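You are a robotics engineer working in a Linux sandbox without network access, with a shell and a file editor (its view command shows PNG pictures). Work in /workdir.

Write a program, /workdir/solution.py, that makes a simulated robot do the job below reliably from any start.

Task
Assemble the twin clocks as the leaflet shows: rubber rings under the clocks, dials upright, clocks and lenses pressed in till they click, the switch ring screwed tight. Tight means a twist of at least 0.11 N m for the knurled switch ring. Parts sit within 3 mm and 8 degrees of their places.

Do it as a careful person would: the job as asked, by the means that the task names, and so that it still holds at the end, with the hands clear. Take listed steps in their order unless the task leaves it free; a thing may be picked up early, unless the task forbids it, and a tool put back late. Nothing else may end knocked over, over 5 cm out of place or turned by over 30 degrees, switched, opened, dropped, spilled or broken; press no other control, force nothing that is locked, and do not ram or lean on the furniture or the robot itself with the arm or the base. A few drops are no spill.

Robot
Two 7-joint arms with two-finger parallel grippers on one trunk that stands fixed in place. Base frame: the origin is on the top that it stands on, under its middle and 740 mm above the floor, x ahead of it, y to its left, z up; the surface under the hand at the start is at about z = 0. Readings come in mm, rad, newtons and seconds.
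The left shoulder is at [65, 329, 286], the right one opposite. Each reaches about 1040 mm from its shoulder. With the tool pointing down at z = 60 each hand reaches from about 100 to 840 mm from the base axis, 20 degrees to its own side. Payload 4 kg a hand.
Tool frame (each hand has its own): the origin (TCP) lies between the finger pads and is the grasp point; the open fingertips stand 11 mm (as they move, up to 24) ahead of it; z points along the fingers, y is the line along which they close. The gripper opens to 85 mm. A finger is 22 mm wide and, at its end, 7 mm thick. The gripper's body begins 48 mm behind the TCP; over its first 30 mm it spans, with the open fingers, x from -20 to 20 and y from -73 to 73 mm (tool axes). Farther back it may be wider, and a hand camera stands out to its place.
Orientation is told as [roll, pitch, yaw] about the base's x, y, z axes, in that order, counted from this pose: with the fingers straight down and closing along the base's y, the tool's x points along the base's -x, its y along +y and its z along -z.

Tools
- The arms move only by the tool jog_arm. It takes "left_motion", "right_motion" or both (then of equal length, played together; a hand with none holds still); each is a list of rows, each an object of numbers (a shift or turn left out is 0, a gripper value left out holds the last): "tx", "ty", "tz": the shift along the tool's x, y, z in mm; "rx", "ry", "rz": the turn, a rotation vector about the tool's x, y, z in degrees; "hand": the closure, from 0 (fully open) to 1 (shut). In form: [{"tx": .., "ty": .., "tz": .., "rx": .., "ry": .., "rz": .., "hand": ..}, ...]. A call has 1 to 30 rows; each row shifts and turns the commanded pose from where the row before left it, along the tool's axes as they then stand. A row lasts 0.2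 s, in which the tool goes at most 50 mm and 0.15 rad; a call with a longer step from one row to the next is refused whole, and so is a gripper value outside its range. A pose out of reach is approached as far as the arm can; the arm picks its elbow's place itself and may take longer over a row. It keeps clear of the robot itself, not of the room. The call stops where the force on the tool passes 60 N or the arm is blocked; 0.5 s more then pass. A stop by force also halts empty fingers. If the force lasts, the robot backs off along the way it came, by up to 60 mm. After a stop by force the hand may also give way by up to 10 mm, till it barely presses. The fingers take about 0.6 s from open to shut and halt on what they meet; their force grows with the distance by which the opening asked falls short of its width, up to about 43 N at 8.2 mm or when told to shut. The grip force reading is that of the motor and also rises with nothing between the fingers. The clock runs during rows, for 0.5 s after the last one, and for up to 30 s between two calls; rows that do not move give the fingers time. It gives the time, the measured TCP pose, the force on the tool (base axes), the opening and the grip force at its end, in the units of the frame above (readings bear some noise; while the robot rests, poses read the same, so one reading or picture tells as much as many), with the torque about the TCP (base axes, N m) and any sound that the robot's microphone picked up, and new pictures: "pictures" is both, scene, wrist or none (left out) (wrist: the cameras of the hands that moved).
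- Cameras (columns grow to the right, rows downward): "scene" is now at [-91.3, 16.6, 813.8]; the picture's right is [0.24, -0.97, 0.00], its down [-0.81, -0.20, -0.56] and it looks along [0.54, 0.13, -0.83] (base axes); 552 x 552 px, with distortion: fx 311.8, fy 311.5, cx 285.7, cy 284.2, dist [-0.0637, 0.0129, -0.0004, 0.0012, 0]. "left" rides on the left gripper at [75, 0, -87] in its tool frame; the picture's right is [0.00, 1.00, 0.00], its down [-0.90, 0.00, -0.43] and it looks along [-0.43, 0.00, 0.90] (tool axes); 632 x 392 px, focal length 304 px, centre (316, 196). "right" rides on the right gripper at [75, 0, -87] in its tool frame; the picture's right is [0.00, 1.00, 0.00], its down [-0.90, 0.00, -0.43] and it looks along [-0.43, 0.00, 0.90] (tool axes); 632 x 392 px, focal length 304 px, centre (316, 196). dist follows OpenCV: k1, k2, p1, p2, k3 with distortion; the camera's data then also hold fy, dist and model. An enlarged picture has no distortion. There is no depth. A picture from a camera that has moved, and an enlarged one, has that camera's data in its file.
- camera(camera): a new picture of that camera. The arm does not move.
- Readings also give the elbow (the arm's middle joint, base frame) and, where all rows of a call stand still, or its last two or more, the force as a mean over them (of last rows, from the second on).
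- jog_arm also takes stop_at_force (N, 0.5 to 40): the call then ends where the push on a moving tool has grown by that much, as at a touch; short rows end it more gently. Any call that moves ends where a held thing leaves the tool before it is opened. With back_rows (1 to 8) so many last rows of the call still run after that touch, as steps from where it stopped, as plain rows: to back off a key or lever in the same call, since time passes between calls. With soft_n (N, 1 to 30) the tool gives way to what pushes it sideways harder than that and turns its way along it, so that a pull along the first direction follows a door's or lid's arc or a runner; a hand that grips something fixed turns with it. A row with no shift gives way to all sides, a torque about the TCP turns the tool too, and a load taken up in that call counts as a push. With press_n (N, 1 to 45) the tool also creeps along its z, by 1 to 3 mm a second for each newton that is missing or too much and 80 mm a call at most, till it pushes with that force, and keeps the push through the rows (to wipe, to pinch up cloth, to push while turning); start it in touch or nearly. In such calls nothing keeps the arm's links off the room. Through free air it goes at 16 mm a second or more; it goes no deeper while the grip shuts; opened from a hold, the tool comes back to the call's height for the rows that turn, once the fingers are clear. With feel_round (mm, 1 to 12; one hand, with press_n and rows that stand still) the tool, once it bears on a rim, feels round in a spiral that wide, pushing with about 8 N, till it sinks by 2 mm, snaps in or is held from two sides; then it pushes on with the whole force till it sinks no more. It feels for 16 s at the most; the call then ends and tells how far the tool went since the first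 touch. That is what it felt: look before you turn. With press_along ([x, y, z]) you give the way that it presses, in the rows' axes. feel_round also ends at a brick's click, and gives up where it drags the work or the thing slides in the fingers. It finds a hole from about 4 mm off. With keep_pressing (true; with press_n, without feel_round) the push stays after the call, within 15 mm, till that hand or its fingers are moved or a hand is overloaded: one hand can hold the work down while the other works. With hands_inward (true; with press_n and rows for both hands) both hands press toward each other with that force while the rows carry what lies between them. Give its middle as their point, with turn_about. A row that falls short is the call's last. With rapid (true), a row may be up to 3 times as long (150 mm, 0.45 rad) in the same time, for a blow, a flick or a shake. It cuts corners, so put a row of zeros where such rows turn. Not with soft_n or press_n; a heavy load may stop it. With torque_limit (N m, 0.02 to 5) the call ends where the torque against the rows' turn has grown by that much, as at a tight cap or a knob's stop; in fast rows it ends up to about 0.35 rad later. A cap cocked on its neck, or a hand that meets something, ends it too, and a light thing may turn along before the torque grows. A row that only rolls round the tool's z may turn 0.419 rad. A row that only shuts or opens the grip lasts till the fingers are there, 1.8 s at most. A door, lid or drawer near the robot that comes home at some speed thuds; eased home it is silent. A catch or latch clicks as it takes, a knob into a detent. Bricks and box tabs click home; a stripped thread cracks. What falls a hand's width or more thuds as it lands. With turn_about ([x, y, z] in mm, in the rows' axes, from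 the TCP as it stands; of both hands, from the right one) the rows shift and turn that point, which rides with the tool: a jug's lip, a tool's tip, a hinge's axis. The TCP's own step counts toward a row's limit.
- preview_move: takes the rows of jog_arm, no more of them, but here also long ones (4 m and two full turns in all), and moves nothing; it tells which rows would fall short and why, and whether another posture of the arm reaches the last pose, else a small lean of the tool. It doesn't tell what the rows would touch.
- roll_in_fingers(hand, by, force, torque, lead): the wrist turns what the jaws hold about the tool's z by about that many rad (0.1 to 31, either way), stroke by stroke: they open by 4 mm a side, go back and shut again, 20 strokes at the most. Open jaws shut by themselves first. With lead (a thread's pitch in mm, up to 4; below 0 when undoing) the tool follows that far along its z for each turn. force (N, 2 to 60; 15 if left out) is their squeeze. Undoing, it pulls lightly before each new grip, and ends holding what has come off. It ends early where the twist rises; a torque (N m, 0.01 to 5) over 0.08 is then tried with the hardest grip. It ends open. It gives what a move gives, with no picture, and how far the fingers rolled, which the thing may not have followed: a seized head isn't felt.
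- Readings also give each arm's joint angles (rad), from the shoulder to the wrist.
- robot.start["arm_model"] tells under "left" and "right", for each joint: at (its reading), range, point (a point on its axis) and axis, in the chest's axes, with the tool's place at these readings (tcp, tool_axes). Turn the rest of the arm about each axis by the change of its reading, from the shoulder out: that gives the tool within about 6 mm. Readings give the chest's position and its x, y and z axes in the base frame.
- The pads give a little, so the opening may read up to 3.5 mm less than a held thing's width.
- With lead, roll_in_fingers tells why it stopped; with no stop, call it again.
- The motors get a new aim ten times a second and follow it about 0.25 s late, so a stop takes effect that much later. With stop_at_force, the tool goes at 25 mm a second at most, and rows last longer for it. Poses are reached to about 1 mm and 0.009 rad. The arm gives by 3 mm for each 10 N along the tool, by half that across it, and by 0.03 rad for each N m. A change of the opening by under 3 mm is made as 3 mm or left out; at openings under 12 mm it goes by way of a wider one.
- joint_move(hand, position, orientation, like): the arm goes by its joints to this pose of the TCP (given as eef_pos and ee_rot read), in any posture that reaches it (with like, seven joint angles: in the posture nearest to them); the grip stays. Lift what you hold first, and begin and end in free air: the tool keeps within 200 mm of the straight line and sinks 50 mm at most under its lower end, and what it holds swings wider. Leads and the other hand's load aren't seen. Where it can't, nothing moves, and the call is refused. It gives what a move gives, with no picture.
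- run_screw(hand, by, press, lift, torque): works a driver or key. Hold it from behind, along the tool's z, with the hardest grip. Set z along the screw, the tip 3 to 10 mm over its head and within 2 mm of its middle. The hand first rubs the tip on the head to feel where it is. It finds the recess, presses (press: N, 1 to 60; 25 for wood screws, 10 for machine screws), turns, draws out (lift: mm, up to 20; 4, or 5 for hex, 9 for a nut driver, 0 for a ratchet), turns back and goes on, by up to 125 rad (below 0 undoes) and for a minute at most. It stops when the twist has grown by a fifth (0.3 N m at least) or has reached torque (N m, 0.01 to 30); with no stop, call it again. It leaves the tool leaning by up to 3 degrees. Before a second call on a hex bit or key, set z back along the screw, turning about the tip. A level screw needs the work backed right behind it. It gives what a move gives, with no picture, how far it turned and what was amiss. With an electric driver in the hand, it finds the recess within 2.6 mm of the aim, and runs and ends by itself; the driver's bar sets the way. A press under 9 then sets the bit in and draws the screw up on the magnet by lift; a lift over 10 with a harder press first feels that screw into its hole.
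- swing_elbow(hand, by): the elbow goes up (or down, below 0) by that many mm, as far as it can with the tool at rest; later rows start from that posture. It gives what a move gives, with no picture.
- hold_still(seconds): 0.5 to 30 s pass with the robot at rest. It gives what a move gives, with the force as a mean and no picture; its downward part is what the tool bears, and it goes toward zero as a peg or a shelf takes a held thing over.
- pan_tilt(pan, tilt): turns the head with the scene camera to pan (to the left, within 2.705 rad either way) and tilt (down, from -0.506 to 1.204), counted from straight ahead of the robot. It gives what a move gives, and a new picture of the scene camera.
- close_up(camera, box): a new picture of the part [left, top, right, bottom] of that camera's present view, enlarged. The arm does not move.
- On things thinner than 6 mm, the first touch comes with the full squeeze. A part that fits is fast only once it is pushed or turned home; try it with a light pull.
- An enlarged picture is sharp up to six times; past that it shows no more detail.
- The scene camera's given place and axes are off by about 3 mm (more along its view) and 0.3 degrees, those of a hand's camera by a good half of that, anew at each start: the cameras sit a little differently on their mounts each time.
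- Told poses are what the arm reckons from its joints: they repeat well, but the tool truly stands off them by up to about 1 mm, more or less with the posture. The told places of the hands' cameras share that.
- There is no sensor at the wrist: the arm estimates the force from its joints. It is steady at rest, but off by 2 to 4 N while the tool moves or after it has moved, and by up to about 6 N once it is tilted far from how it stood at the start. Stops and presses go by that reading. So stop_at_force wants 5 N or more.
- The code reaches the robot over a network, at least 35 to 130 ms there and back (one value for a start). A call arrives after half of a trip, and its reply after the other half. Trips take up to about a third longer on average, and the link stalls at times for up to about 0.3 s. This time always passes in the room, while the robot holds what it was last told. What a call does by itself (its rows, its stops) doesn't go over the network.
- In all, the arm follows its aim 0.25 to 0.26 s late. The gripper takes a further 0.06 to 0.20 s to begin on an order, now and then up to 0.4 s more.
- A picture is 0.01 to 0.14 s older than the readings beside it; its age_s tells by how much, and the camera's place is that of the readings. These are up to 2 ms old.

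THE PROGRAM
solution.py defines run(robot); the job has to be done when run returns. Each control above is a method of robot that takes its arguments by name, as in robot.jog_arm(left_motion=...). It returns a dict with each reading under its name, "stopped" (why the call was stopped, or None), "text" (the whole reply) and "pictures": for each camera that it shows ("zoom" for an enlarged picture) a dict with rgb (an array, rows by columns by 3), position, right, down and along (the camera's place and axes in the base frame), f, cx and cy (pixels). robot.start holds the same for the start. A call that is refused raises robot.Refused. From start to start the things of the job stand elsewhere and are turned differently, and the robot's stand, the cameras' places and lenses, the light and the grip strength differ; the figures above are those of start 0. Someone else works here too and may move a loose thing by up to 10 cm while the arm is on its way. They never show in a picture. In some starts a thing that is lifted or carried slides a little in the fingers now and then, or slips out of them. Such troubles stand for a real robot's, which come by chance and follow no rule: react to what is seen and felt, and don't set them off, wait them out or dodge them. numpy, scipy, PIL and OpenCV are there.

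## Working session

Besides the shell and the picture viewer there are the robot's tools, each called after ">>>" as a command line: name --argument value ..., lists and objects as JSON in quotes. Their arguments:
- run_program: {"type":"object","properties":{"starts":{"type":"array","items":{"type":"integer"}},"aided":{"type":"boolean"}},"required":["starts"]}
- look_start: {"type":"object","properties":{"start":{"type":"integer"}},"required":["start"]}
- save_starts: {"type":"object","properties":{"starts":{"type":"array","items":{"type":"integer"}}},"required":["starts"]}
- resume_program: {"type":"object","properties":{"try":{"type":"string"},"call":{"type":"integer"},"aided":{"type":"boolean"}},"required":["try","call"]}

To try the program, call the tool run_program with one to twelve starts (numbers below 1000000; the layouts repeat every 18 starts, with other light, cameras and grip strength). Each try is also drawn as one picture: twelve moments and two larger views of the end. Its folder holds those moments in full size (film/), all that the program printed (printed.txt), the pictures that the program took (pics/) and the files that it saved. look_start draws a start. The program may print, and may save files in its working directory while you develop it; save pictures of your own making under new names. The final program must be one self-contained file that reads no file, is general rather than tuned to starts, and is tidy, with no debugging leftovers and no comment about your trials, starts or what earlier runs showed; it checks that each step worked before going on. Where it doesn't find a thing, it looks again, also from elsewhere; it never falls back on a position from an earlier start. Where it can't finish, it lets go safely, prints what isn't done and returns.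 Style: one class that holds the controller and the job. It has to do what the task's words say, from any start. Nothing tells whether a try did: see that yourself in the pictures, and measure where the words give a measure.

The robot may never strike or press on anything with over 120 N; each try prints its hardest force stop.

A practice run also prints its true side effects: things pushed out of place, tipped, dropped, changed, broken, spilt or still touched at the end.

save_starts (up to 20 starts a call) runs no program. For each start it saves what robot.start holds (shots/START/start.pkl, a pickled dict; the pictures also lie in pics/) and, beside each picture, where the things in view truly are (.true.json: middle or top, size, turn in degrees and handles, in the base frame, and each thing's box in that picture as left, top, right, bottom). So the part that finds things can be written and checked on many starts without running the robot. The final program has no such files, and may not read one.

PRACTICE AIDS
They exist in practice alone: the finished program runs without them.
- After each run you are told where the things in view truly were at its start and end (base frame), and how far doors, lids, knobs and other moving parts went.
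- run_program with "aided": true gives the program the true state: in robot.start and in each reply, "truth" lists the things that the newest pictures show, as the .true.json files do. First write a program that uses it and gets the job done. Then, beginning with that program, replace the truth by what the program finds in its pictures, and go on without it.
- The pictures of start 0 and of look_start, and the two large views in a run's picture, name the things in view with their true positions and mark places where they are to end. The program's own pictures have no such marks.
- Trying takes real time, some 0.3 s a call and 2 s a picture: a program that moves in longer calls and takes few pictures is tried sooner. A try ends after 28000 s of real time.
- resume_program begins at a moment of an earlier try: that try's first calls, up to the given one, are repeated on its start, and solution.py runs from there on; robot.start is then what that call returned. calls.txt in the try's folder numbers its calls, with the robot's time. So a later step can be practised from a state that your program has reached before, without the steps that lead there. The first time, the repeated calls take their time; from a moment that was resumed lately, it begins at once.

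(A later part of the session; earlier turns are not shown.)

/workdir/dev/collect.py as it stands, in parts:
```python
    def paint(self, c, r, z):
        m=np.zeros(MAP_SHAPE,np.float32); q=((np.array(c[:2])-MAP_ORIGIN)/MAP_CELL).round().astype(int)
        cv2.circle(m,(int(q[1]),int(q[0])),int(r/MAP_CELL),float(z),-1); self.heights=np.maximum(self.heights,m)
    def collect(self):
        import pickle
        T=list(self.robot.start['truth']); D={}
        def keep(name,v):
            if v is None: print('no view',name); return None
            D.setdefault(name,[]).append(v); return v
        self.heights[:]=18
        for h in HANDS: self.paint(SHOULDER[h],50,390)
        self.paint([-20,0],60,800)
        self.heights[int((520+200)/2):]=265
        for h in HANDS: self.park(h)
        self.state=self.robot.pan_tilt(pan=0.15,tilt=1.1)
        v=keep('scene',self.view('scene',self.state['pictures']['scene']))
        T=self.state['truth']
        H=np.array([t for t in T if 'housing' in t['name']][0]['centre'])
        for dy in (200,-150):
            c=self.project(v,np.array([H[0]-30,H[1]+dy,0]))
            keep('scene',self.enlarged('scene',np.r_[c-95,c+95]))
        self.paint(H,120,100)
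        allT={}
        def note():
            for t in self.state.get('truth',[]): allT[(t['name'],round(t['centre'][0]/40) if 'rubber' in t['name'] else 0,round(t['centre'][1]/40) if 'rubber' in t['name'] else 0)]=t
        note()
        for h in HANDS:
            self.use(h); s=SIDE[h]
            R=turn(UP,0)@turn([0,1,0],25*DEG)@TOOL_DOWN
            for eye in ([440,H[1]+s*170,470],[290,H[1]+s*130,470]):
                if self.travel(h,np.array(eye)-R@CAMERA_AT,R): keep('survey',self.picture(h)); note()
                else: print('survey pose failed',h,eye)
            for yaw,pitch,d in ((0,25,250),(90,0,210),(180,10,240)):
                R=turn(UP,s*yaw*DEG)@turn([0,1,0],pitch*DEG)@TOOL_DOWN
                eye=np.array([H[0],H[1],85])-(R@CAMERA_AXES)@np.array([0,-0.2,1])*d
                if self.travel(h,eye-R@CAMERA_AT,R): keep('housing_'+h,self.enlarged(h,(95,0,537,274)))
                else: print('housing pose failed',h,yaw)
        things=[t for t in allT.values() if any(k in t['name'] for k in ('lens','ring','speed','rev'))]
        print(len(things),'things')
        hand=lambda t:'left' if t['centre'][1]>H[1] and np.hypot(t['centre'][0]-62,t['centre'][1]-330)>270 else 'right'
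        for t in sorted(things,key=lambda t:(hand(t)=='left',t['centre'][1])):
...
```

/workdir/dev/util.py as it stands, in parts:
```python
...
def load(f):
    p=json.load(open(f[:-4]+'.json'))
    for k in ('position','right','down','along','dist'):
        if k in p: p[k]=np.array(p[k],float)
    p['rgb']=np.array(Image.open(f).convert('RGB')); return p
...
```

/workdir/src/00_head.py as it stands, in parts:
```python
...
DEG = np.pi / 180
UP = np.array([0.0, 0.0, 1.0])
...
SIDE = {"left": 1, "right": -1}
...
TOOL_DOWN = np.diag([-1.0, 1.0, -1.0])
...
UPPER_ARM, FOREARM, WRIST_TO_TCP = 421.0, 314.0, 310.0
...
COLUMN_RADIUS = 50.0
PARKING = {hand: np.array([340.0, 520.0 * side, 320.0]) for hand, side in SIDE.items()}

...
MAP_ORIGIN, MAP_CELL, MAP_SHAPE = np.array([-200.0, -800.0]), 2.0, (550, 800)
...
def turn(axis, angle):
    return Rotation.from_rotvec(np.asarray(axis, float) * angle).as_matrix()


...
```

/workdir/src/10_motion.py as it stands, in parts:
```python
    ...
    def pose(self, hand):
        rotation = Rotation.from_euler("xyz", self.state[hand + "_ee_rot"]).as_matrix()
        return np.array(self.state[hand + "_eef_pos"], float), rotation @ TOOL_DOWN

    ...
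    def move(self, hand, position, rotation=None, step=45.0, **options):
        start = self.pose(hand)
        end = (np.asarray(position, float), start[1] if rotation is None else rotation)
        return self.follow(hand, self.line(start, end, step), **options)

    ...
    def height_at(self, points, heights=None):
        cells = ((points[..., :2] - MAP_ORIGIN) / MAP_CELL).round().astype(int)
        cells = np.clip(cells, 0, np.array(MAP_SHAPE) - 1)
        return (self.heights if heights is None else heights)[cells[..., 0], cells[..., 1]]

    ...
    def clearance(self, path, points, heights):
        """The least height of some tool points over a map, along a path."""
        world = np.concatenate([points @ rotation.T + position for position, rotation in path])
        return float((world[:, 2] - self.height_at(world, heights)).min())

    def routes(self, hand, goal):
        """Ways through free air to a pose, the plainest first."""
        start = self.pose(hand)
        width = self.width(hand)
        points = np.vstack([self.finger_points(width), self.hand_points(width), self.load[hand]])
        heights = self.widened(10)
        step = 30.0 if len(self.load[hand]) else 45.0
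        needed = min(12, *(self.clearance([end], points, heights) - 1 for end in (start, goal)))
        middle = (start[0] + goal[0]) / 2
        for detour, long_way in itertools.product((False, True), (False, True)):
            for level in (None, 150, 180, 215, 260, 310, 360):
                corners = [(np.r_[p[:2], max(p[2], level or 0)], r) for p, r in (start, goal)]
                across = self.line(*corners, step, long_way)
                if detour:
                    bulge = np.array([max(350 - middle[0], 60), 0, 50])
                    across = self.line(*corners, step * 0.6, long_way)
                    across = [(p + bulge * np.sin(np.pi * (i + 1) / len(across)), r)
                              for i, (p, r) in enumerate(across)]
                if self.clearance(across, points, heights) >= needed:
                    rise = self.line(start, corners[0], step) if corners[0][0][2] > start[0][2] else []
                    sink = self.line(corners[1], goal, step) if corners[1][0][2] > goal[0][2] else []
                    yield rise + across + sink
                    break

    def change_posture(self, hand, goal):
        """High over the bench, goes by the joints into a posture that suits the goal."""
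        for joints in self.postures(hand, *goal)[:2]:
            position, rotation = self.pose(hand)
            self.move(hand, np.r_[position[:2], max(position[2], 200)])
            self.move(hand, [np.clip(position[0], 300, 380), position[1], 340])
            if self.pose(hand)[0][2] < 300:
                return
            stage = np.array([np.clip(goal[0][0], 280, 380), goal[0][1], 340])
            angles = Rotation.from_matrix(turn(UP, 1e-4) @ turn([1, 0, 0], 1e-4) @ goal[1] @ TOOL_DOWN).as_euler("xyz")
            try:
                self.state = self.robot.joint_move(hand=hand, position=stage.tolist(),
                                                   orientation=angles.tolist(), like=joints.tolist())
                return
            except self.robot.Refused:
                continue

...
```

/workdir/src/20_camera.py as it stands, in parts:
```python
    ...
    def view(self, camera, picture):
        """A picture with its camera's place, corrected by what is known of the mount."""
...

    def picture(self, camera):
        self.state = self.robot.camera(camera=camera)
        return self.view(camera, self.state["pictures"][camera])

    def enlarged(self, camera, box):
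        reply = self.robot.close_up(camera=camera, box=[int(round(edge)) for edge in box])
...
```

View /workdir/v/a.png

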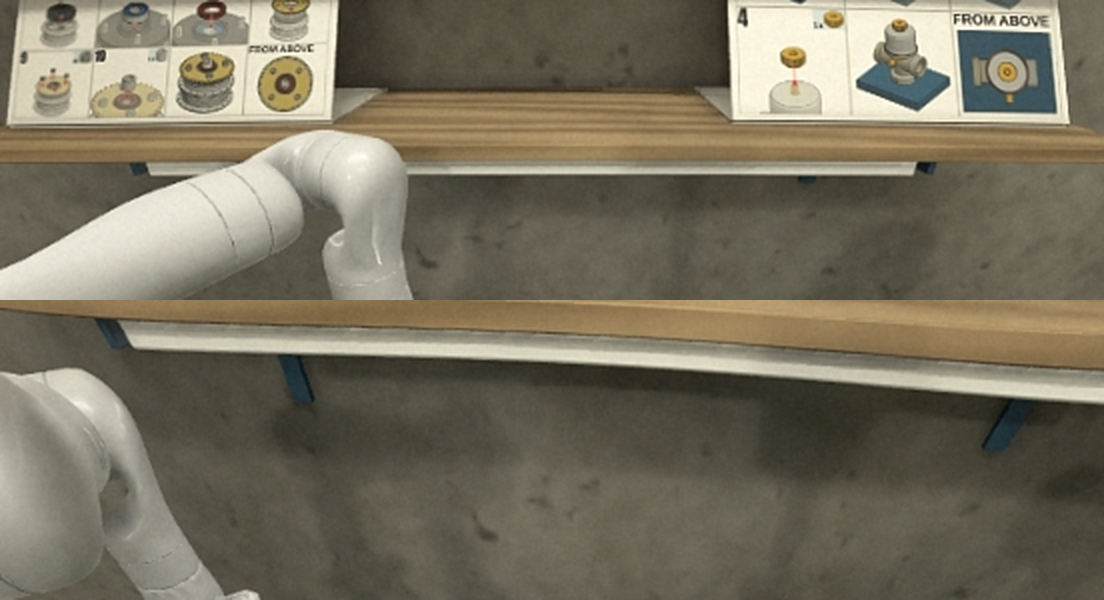

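```bash
cd /workdir
python3 - <<'EOF'
import re
p='src/00_head.py'; s=open(p).read()
s=s.replace("PARKING = {hand: np.array([340.0, 520.0 * side, 320.0]) for hand, side in SIDE.items()}",
"PARKING = {hand: np.array([310.0, 520.0 * side, 290.0]) for hand, side in SIDE.items()}\nSHELF_FRONT, SHELF_UNDERSIDE, WRIST_RADIUS = 440.0, 580.0, 60.0")
open(p,'w').write(s)
p='src/10_motion.py'; s=open(p).read()
s=s.replace('''        """The least height of some tool points over a map, along a path."""
        world = np.concatenate([points @ rotation.T + position for position, rotation in path])
        return float((world[:, 2] - self.height_at(world, heights)).min())
''','''        """The least room, along a path, of some tool points over a map and of the wrist under the shelf."""
        world = np.concatenate([points @ rotation.T + position for position, rotation in path])
        wrists = np.array([position - WRIST_TO_TCP * rotation[:, 2] for position, rotation in path])
        headroom = np.maximum(SHELF_FRONT - wrists[:, 0], SHELF_UNDERSIDE - wrists[:, 2]) - WRIST_RADIUS
        return float(min((world[:, 2] - self.height_at(world, heights)).min(), headroom.min() + 15))
''')
s=s.replace('''            self.move(hand, np.r_[position[:2], max(position[2], 200)])
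            self.move(hand, [np.clip(position[0], 300, 380), position[1], 340])
            if self.pose(hand)[0][2] < 300:
                return
            stage = np.array([np.clip(goal[0][0], 280, 380), goal[0][1], 340])
''','''            self.move(hand, np.r_[position[:2], max(position[2], 190)])
            self.move(hand, [290, position[1], 230])
            if self.pose(hand)[0][2] < 200 or self.pose(hand)[0][0] > 330:
                return
            stage = np.array([290 + min(0, WRIST_TO_TCP * goal[1][0, 2]) / 2, goal[0][1], 240])
''')
s=s.replace("for level in (None, 150, 180, 215, 260, 310, 360):","for level in (None, 130, 160, 195, 240, 300):")
s=s.replace("bulge = np.array([max(350 - middle[0], 60), 0, 50])","bulge = np.array([320 - middle[0], 0, 30])")
open(p,'w').write(s)
p='dev/collect.py'; s=open(p).read()
s=s.replace('''            R=turn(UP,0)@turn([0,1,0],25*DEG)@TOOL_DOWN
            for eye in ([440,H[1]+s*170,470],[290,H[1]+s*130,470]):
''','''            for eye,R in (([200,H[1]+s*130,420],TOOL_DOWN),([270,H[1]+s*100,400],turn(UP,s*90*DEG)@TOOL_DOWN)):
''')
s=s.replace("((0,25,250),(90,0,210),(180,10,240))","((0,0,220),(90,0,210),(180,0,220))")
s=s.replace("        self.heights[int((520+200)/2):]=265\n","")
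s=s.replace("        self.paint(H,120,100)\n","""        self.paint(H,120,100)
        L=[t for t in T if 'leaflet' in t['name']][0]['centre']
        xs=MAP_ORIGIN[0]+np.arange(MAP_SHAPE[0])*MAP_CELL
        self.heights=np.maximum(self.heights,np.clip((xs-(L[0]-95))*2,0,270)[:,None]).astype(np.float32)
""")
open(p,'w').write(s)
EOF
cat src/00_head.py src/10_motion.py src/20_camera.py dev/collect.py > solution.py
```

```text
(no output)
```

>>> run_program --starts '[6,12]' --aided true

```text
start 6: the program crashed; ended at 8 s after 7 calls; force stops 0; side effects: none; picture: runs/012_start6/film.png
truly, at the start (base frame, mm): clock housing middle [294.0, 35.0, 59.0], turned 75.0 degrees; rubber mounting ring middle [339.0, 280.0, 24.0], turned 149.0 degrees; rubber mounting ring middle [384.0, 197.0, 24.0], turned 177.0 degrees; green lamp lens middle [223.0, 245.0, 30.0], turned -92.0 degrees; orange lamp lens middle [222.0, 200.0, 30.0], turned -92.0 degrees; blue lamp lens middle [131.0, 287.0, 12.0], turned -123.0 degrees; black speedometer middle [229.0, -195.0, 42.0], turned 13.0 degrees; white rev counter middle [424.0, -163.0, 27.0], turned 92.0 degrees; knurled switch ring middle [217.0, -125.0, 23.0], turned -92.0 degrees; clock parts board middle [277.0, 53.0, 13.0], turned -92.0 degrees; clocks leaflet middle [549.0, 162.0, 133.0], turned -85.0 degrees
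truly, at the end (base frame, mm): clock housing middle [294.0, 35.0, 59.0], turned 75.0 degrees; rubber mounting ring middle [339.0, 280.0, 24.0], turned 149.0 degrees; rubber mounting ring middle [384.0, 197.0, 24.0], turned 177.0 degrees; green lamp lens middle [223.0, 245.0, 30.0], turned -92.0 degrees; orange lamp lens middle [222.0, 200.0, 30.0], turned -92.0 degrees; blue lamp lens middle [131.0, 287.0, 12.0], turned -123.0 degrees; black speedometer middle [229.0, -195.0, 42.0], turned 13.0 degrees; white rev counter middle [424.0, -163.0, 27.0], turned 92.0 degrees; knurled switch ring middle [217.0, -125.0, 23.0], turned -92.0 degrees; yellow duster middle [309.0, -493.0, 22.0], its own corners [[368.0, -470.0, 5.0], [415.0, -534.0, 17.0], [259.0, -435.0, 43.0], [304.0, -403.0, 1.0]], 20% lying open; water tub middle [466.0, 550.0, 28.0], turned -90.0 degrees
Traceback (most recent call last):
  File "solution.py", line 452, in run
    ClockAssembler(robot).collect()
    ~~~~~~~~~~~~~~~~~~~~~~~~~~~~~^^
  File "solution.py", line 419, in collect
    L=[t for t in T if 'leaflet' in t['name']][0]['centre']
      ~~~~~~~~~~~~~~~~~~~~~~~~~~~~~~~~~~~~~~~~^^^
IndexError: list index out of range

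start 12: the program crashed; ended at 8 s after 7 calls; force stops 0; side effects: none; picture: runs/012_start12/film.png
truly, at the start (base frame, mm): clock housing middle [269.0, 50.0, 59.0], turned -90.0 degrees; rubber mounting ring middle [311.0, 285.0, 24.0], turned -90.0 degrees; rubber mounting ring middle [357.0, 198.0, 24.0], turned -106.0 degrees; green lamp lens middle [253.0, 232.0, 30.0], turned -126.0 degrees; orange lamp lens middle [41.0, 271.0, 9.0], turned -124.0 degrees; blue lamp lens middle [131.0, 284.0, 12.0], turned 42.0 degrees; black speedometer middle [271.0, -198.0, 42.0], turned -69.0 degrees; white rev counter middle [316.0, -95.0, 42.0], turned -115.0 degrees; knurled switch ring middle [216.0, -130.0, 23.0], turned -90.0 degrees; clocks leaflet middle [546.0, 42.0, 133.0], turned -85.0 degrees; clock parts board middle [271.0, 50.0, 13.0], turned -90.0 degrees
truly, at the end (base frame, mm): clock housing middle [269.0, 50.0, 59.0], turned -90.0 degrees; rubber mounting ring middle [311.0, 285.0, 24.0], turned -90.0 degrees; rubber mounting ring middle [357.0, 198.0, 24.0], turned -106.0 degrees; green lamp lens middle [253.0, 232.0, 30.0], turned -126.0 degrees; orange lamp lens middle [41.0, 271.0, 9.0], turned -124.0 degrees; blue lamp lens middle [131.0, 284.0, 12.0], turned 42.0 degrees; black speedometer middle [271.0, -198.0, 42.0], turned -69.0 degrees; white rev counter middle [316.0, -95.0, 42.0], turned -115.0 degrees; knurled switch ring middle [216.0, -130.0, 23.0], turned -90.0 degrees; yellow duster middle [309.0, -493.0, 22.0], its own corners [[368.0, -470.0, 5.0], [415.0, -534.0, 17.0], [259.0, -435.0, 43.0], [304.0, -403.0, 1.0]], 20% lying open; water tub middle [466.0, 550.0, 28.0], turned -90.0 degrees
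Traceback (most recent call last):
  File "solution.py", line 452, in run
    ClockAssembler(robot).collect()
    ~~~~~~~~~~~~~~~~~~~~~~~~~~~~~^^
  File "solution.py", line 419, in collect
    L=[t for t in T if 'leaflet' in t['name']][0]['centre']
      ~~~~~~~~~~~~~~~~~~~~~~~~~~~~~~~~~~~~~~~~^^^
IndexError: list index out of range
```

```bash
cd /workdir && sed -i "s/        L=\[t for t in T if 'leaflet' in t\['name'\]\]\[0\]\['centre'\]/        L=[H[0]+255]/" dev/collect.py && cat src/00_head.py src/10_motion.py src/20_camera.py dev/collect.py > solution.py
```

```text
(no output)
```

>>> run_program --starts '[6,12]' --aided true

```text
start 6: the program crashed; ended at 10 s after 10 calls; force stops 0; side effects: none; picture: runs/013_start6/film.png
truly, at the start (base frame, mm): clock housing middle [294.0, 35.0, 59.0], turned 75.0 degrees; rubber mounting ring middle [339.0, 280.0, 24.0], turned 149.0 degrees; rubber mounting ring middle [384.0, 197.0, 24.0], turned 177.0 degrees; green lamp lens middle [223.0, 245.0, 30.0], turned -92.0 degrees; orange lamp lens middle [222.0, 200.0, 30.0], turned -92.0 degrees; blue lamp lens middle [131.0, 287.0, 12.0], turned -123.0 degrees; black speedometer middle [229.0, -195.0, 42.0], turned 13.0 degrees; white rev counter middle [424.0, -163.0, 27.0], turned 92.0 degrees; knurled switch ring middle [217.0, -125.0, 23.0], turned -92.0 degrees; clock parts board middle [277.0, 53.0, 13.0], turned -92.0 degrees; clocks leaflet middle [549.0, 162.0, 133.0], turned -85.0 degrees
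truly, at the end (base frame, mm): clock housing middle [294.0, 35.0, 59.0], turned 75.0 degrees; rubber mounting ring middle [339.0, 280.0, 24.0], turned 149.0 degrees; rubber mounting ring middle [384.0, 197.0, 24.0], turned 177.0 degrees; green lamp lens middle [223.0, 245.0, 30.0], turned -92.0 degrees; orange lamp lens middle [222.0, 200.0, 30.0], turned -92.0 degrees; blue lamp lens middle [131.0, 287.0, 12.0], turned -123.0 degrees; black speedometer middle [229.0, -195.0, 42.0], turned 13.0 degrees; white rev counter middle [424.0, -163.0, 27.0], turned 92.0 degrees; knurled switch ring middle [217.0, -125.0, 23.0], turned -92.0 degrees; yellow duster middle [309.0, -493.0, 22.0], its own corners [[368.0, -470.0, 5.0], [415.0, -534.0, 17.0], [259.0, -435.0, 43.0], [304.0, -403.0, 1.0]], 20% lying open; clock parts board middle [277.0, 53.0, 13.0], turned -92.0 degrees; clocks leaflet middle [549.0, 162.0, 133.0], turned -85.0 degrees
Traceback (most recent call last):
  File "solution.py", line 452, in run
    ClockAssembler(robot).collect()
    ~~~~~~~~~~~~~~~~~~~~~~~~~~~~~^^
  File "solution.py", line 429, in collect
    if self.travel(h,np.array(eye)-R@CAMERA_AT,R): keep('survey',self.picture(h)); note()
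                                                                 ~~~~~~~~~~~~^^^
  File "solution.py", line 339, in picture
    return self.view(camera, self.state["pictures"][camera])
           ~~~~~~~~~^^^^^^^^^^^^^^^^^^^^^^^^^^^^^^^^^^^^^^^^
  File "solution.py", line 314, in view
    view.tool, view.width = self.pose(camera), self.width(camera)
                            ~~~~~~~~~^^^^^^^^
  File "solution.py", line 89, in pose
    rotation = Rotation.from_euler("xyz", self.state[hand + "_ee_rot"]).as_matrix()
                                          ~~~~~~~~~~^^^^^^^^^^^^^^^^^^
KeyError: 'left_ee_rot'

start 12: the program crashed; ended at 11 s after 10 calls; force stops 0; side effects: none; picture: runs/013_start12/film.png
truly, at the start (base frame, mm): clock housing middle [269.0, 50.0, 59.0], turned -90.0 degrees; rubber mounting ring middle [311.0, 285.0, 24.0], turned -90.0 degrees; rubber mounting ring middle [357.0, 198.0, 24.0], turned -106.0 degrees; green lamp lens middle [253.0, 232.0, 30.0], turned -126.0 degrees; orange lamp lens middle [41.0, 271.0, 9.0], turned -124.0 degrees; blue lamp lens middle [131.0, 284.0, 12.0], turned 42.0 degrees; black speedometer middle [271.0, -198.0, 42.0], turned -69.0 degrees; white rev counter middle [316.0, -95.0, 42.0], turned -115.0 degrees; knurled switch ring middle [216.0, -130.0, 23.0], turned -90.0 degrees; clocks leaflet middle [546.0, 42.0, 133.0], turned -85.0 degrees; clock parts board middle [271.0, 50.0, 13.0], turned -90.0 degrees
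truly, at the end (base frame, mm): clock housing middle [269.0, 50.0, 59.0], turned -90.0 degrees; rubber mounting ring middle [311.0, 285.0, 24.0], turned -90.0 degrees; rubber mounting ring middle [357.0, 198.0, 24.0], turned -106.0 degrees; green lamp lens middle [253.0, 232.0, 30.0], turned -126.0 degrees; orange lamp lens middle [41.0, 271.0, 9.0], turned -124.0 degrees; blue lamp lens middle [131.0, 284.0, 12.0], turned 42.0 degrees; black speedometer middle [271.0, -198.0, 42.0], turned -69.0 degrees; white rev counter middle [316.0, -95.0, 42.0], turned -115.0 degrees; knurled switch ring middle [216.0, -130.0, 23.0], turned -90.0 degrees; yellow duster middle [309.0, -493.0, 22.0], its own corners [[368.0, -470.0, 5.0], [415.0, -534.0, 17.0], [259.0, -435.0, 43.0], [304.0, -403.0, 1.0]], 20% lying open; clock parts board middle [271.0, 50.0, 13.0], turned -90.0 degrees; clocks leaflet middle [546.0, 42.0, 133.0], turned -85.0 degrees
Traceback (most recent call last):
  File "solution.py", line 452, in run
    ClockAssembler(robot).collect()
    ~~~~~~~~~~~~~~~~~~~~~~~~~~~~~^^
  File "solution.py", line 429, in collect
    if self.travel(h,np.array(eye)-R@CAMERA_AT,R): keep('survey',self.picture(h)); note()
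                                                                 ~~~~~~~~~~~~^^^
  File "solution.py", line 339, in picture
    return self.view(camera, self.state["pictures"][camera])
           ~~~~~~~~~^^^^^^^^^^^^^^^^^^^^^^^^^^^^^^^^^^^^^^^^
  File "solution.py", line 314, in view
    view.tool, view.width = self.pose(camera), self.width(camera)
                            ~~~~~~~~~^^^^^^^^
  File "solution.py", line 89, in pose
    rotation = Rotation.from_euler("xyz", self.state[hand + "_ee_rot"]).as_matrix()
                                          ~~~~~~~~~~^^^^^^^^^^^^^^^^^^
KeyError: 'left_ee_rot'
```

```bash
cd /workdir && python3 - <<'EOF'
p='src/20_camera.py'; s=open(p).read()
s=s.replace('''        self.state = self.robot.camera(camera=camera)
        return self.view(camera, self.state["pictures"][camera])
''','''        return self.view(camera, self.robot.camera(camera=camera)["pictures"][camera])
''')
open(p,'w').write(s)
p='dev/collect.py'; s=open(p).read()
s=s.replace("    def collect(self):\n","""    def picture(self, camera):
        r=self.robot.camera(camera=camera); self.state=dict(self.state,truth=r['truth'])
        return self.view(camera,r['pictures'][camera])
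    def collect(self):
""")
open(p,'w').write(s)
EOF
cat src/00_head.py src/10_motion.py src/20_camera.py dev/collect.py > solution.py
```

```text
(no output)
```

>>> run_program --starts '[6]' --aided true

```text
start 6: the program ran to its end; ended at 88 s after 95 calls; force stops 0; side effects: none; picture: runs/014_start6/film.png
truly, at the start (base frame, mm): clock housing middle [294.0, 35.0, 59.0], turned 75.0 degrees; rubber mounting ring middle [339.0, 280.0, 24.0], turned 149.0 degrees; rubber mounting ring middle [384.0, 197.0, 24.0], turned 177.0 degrees; green lamp lens middle [223.0, 245.0, 30.0], turned -92.0 degrees; orange lamp lens middle [222.0, 200.0, 30.0], turned -92.0 degrees; blue lamp lens middle [131.0, 287.0, 12.0], turned -123.0 degrees; black speedometer middle [229.0, -195.0, 42.0], turned 13.0 degrees; white rev counter middle [424.0, -163.0, 27.0], turned 92.0 degrees; knurled switch ring middle [217.0, -125.0, 23.0], turned -92.0 degrees; clock parts board middle [277.0, 53.0, 13.0], turned -92.0 degrees; clocks leaflet middle [549.0, 162.0, 133.0], turned -85.0 degrees
truly, at the end (base frame, mm): clock housing middle [294.0, 35.0, 59.0], turned 75.0 degrees; rubber mounting ring middle [339.0, 280.0, 24.0], turned 149.0 degrees; rubber mounting ring middle [384.0, 197.0, 24.0], turned 177.0 degrees; green lamp lens middle [223.0, 245.0, 30.0], turned -92.0 degrees; orange lamp lens middle [222.0, 200.0, 30.0], turned -92.0 degrees; blue lamp lens middle [131.0, 287.0, 12.0], turned -123.0 degrees; black speedometer middle [229.0, -195.0, 42.0], turned 13.0 degrees; white rev counter middle [424.0, -163.0, 27.0], turned 92.0 degrees; knurled switch ring middle [217.0, -125.0, 23.0], turned -92.0 degrees; yellow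 duster middle [309.0, -493.0, 22.0], its own corners [[368.0, -470.0, 5.0], [415.0, -534.0, 17.0], [259.0, -435.0, 43.0], [304.0, -403.0, 1.0]], 20% lying open; water tub middle [466.0, 550.0, 28.0], turned -90.0 degrees; clocks leaflet middle [549.0, 162.0, 133.0], turned -85.0 degrees; clock parts board middle [277.0, 53.0, 13.0], turned -92.0 degrees
8 things
no view white rev counter 4
```

```bash
cd /workdir && ls -la runs/014_start6 && cat > dev/show.py <<'EOF'
import sys,pickle,numpy as np,cv2
from PIL import Image
def sheet(ims,cols,out,scale=1.0):
    ims=[cv2.resize(i,None,fx=scale,fy=scale,interpolation=cv2.INTER_AREA) if scale!=1 else i for i in ims]
    w=max(i.shape[1] for i in ims);h=max(i.shape[0] for i in ims)
    W=np.zeros((h*((len(ims)+cols-1)//cols),w*cols,3),np.uint8)
    for k,i in enumerate(ims):
        if i.ndim==2: i=np.dstack([i]*3)
        W[h*(k//cols):h*(k//cols)+i.shape[0],w*(k%cols):w*(k%cols)+i.shape[1]]=i
    Image.fromarray(W).save(out)
if __name__=='__main__':
    D=pickle.load(open(sys.argv[1],'rb'))
    print({k:[(v.image.shape,round(v.focal)) for v in D[k]] for k in D if k not in('parts','truth')})
    sheet([v.image for k in ('scene','survey','housing_left','housing_right') for v in D[k]],4,'v/a.png',0.6)
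    sheet([v.image for t,vs in D['parts'] for v in vs],4,'v/b.png',0.55)
EOF
python3 dev/show.py runs/014_start6/data.pkl
```

```text
total 24264
drwxr-xr-x  4 agent agent     4096 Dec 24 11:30 .
drwxr-xr-x 19 agent agent     4096 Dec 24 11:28 ..
-rw-r--r--  1 agent agent     1876 Jan  1  1970 calls.txt
-rw-r--r--  1 agent agent 23574221 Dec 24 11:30 data.pkl
drwxr-xr-x  2 agent agent     4096 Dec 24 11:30 film
-rw-r--r--  1 agent agent  1217941 Jan  1  1970 film.png
drwxr-xr-x  2 agent agent     4096 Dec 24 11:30 pics
-rw-r--r--  1 agent agent       37 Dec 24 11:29 printed.txt
-rw-r--r--  1 agent agent    23323 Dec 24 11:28 solution.py
{'scene': [((552, 552, 3), 244), ((552, 552, 3), 685), ((552, 552, 3), 686)], 'survey': [((392, 632, 3), 304), ((392, 632, 3), 304), ((392, 632, 3), 304), ((392, 632, 3), 304)], 'housing_left': [((392, 632, 3), 435), ((392, 632, 3), 435), ((392, 632, 3), 435)], 'housing_right': [((392, 632, 3), 435), ((392, 632, 3), 435), ((392, 632, 3), 435)]}
```

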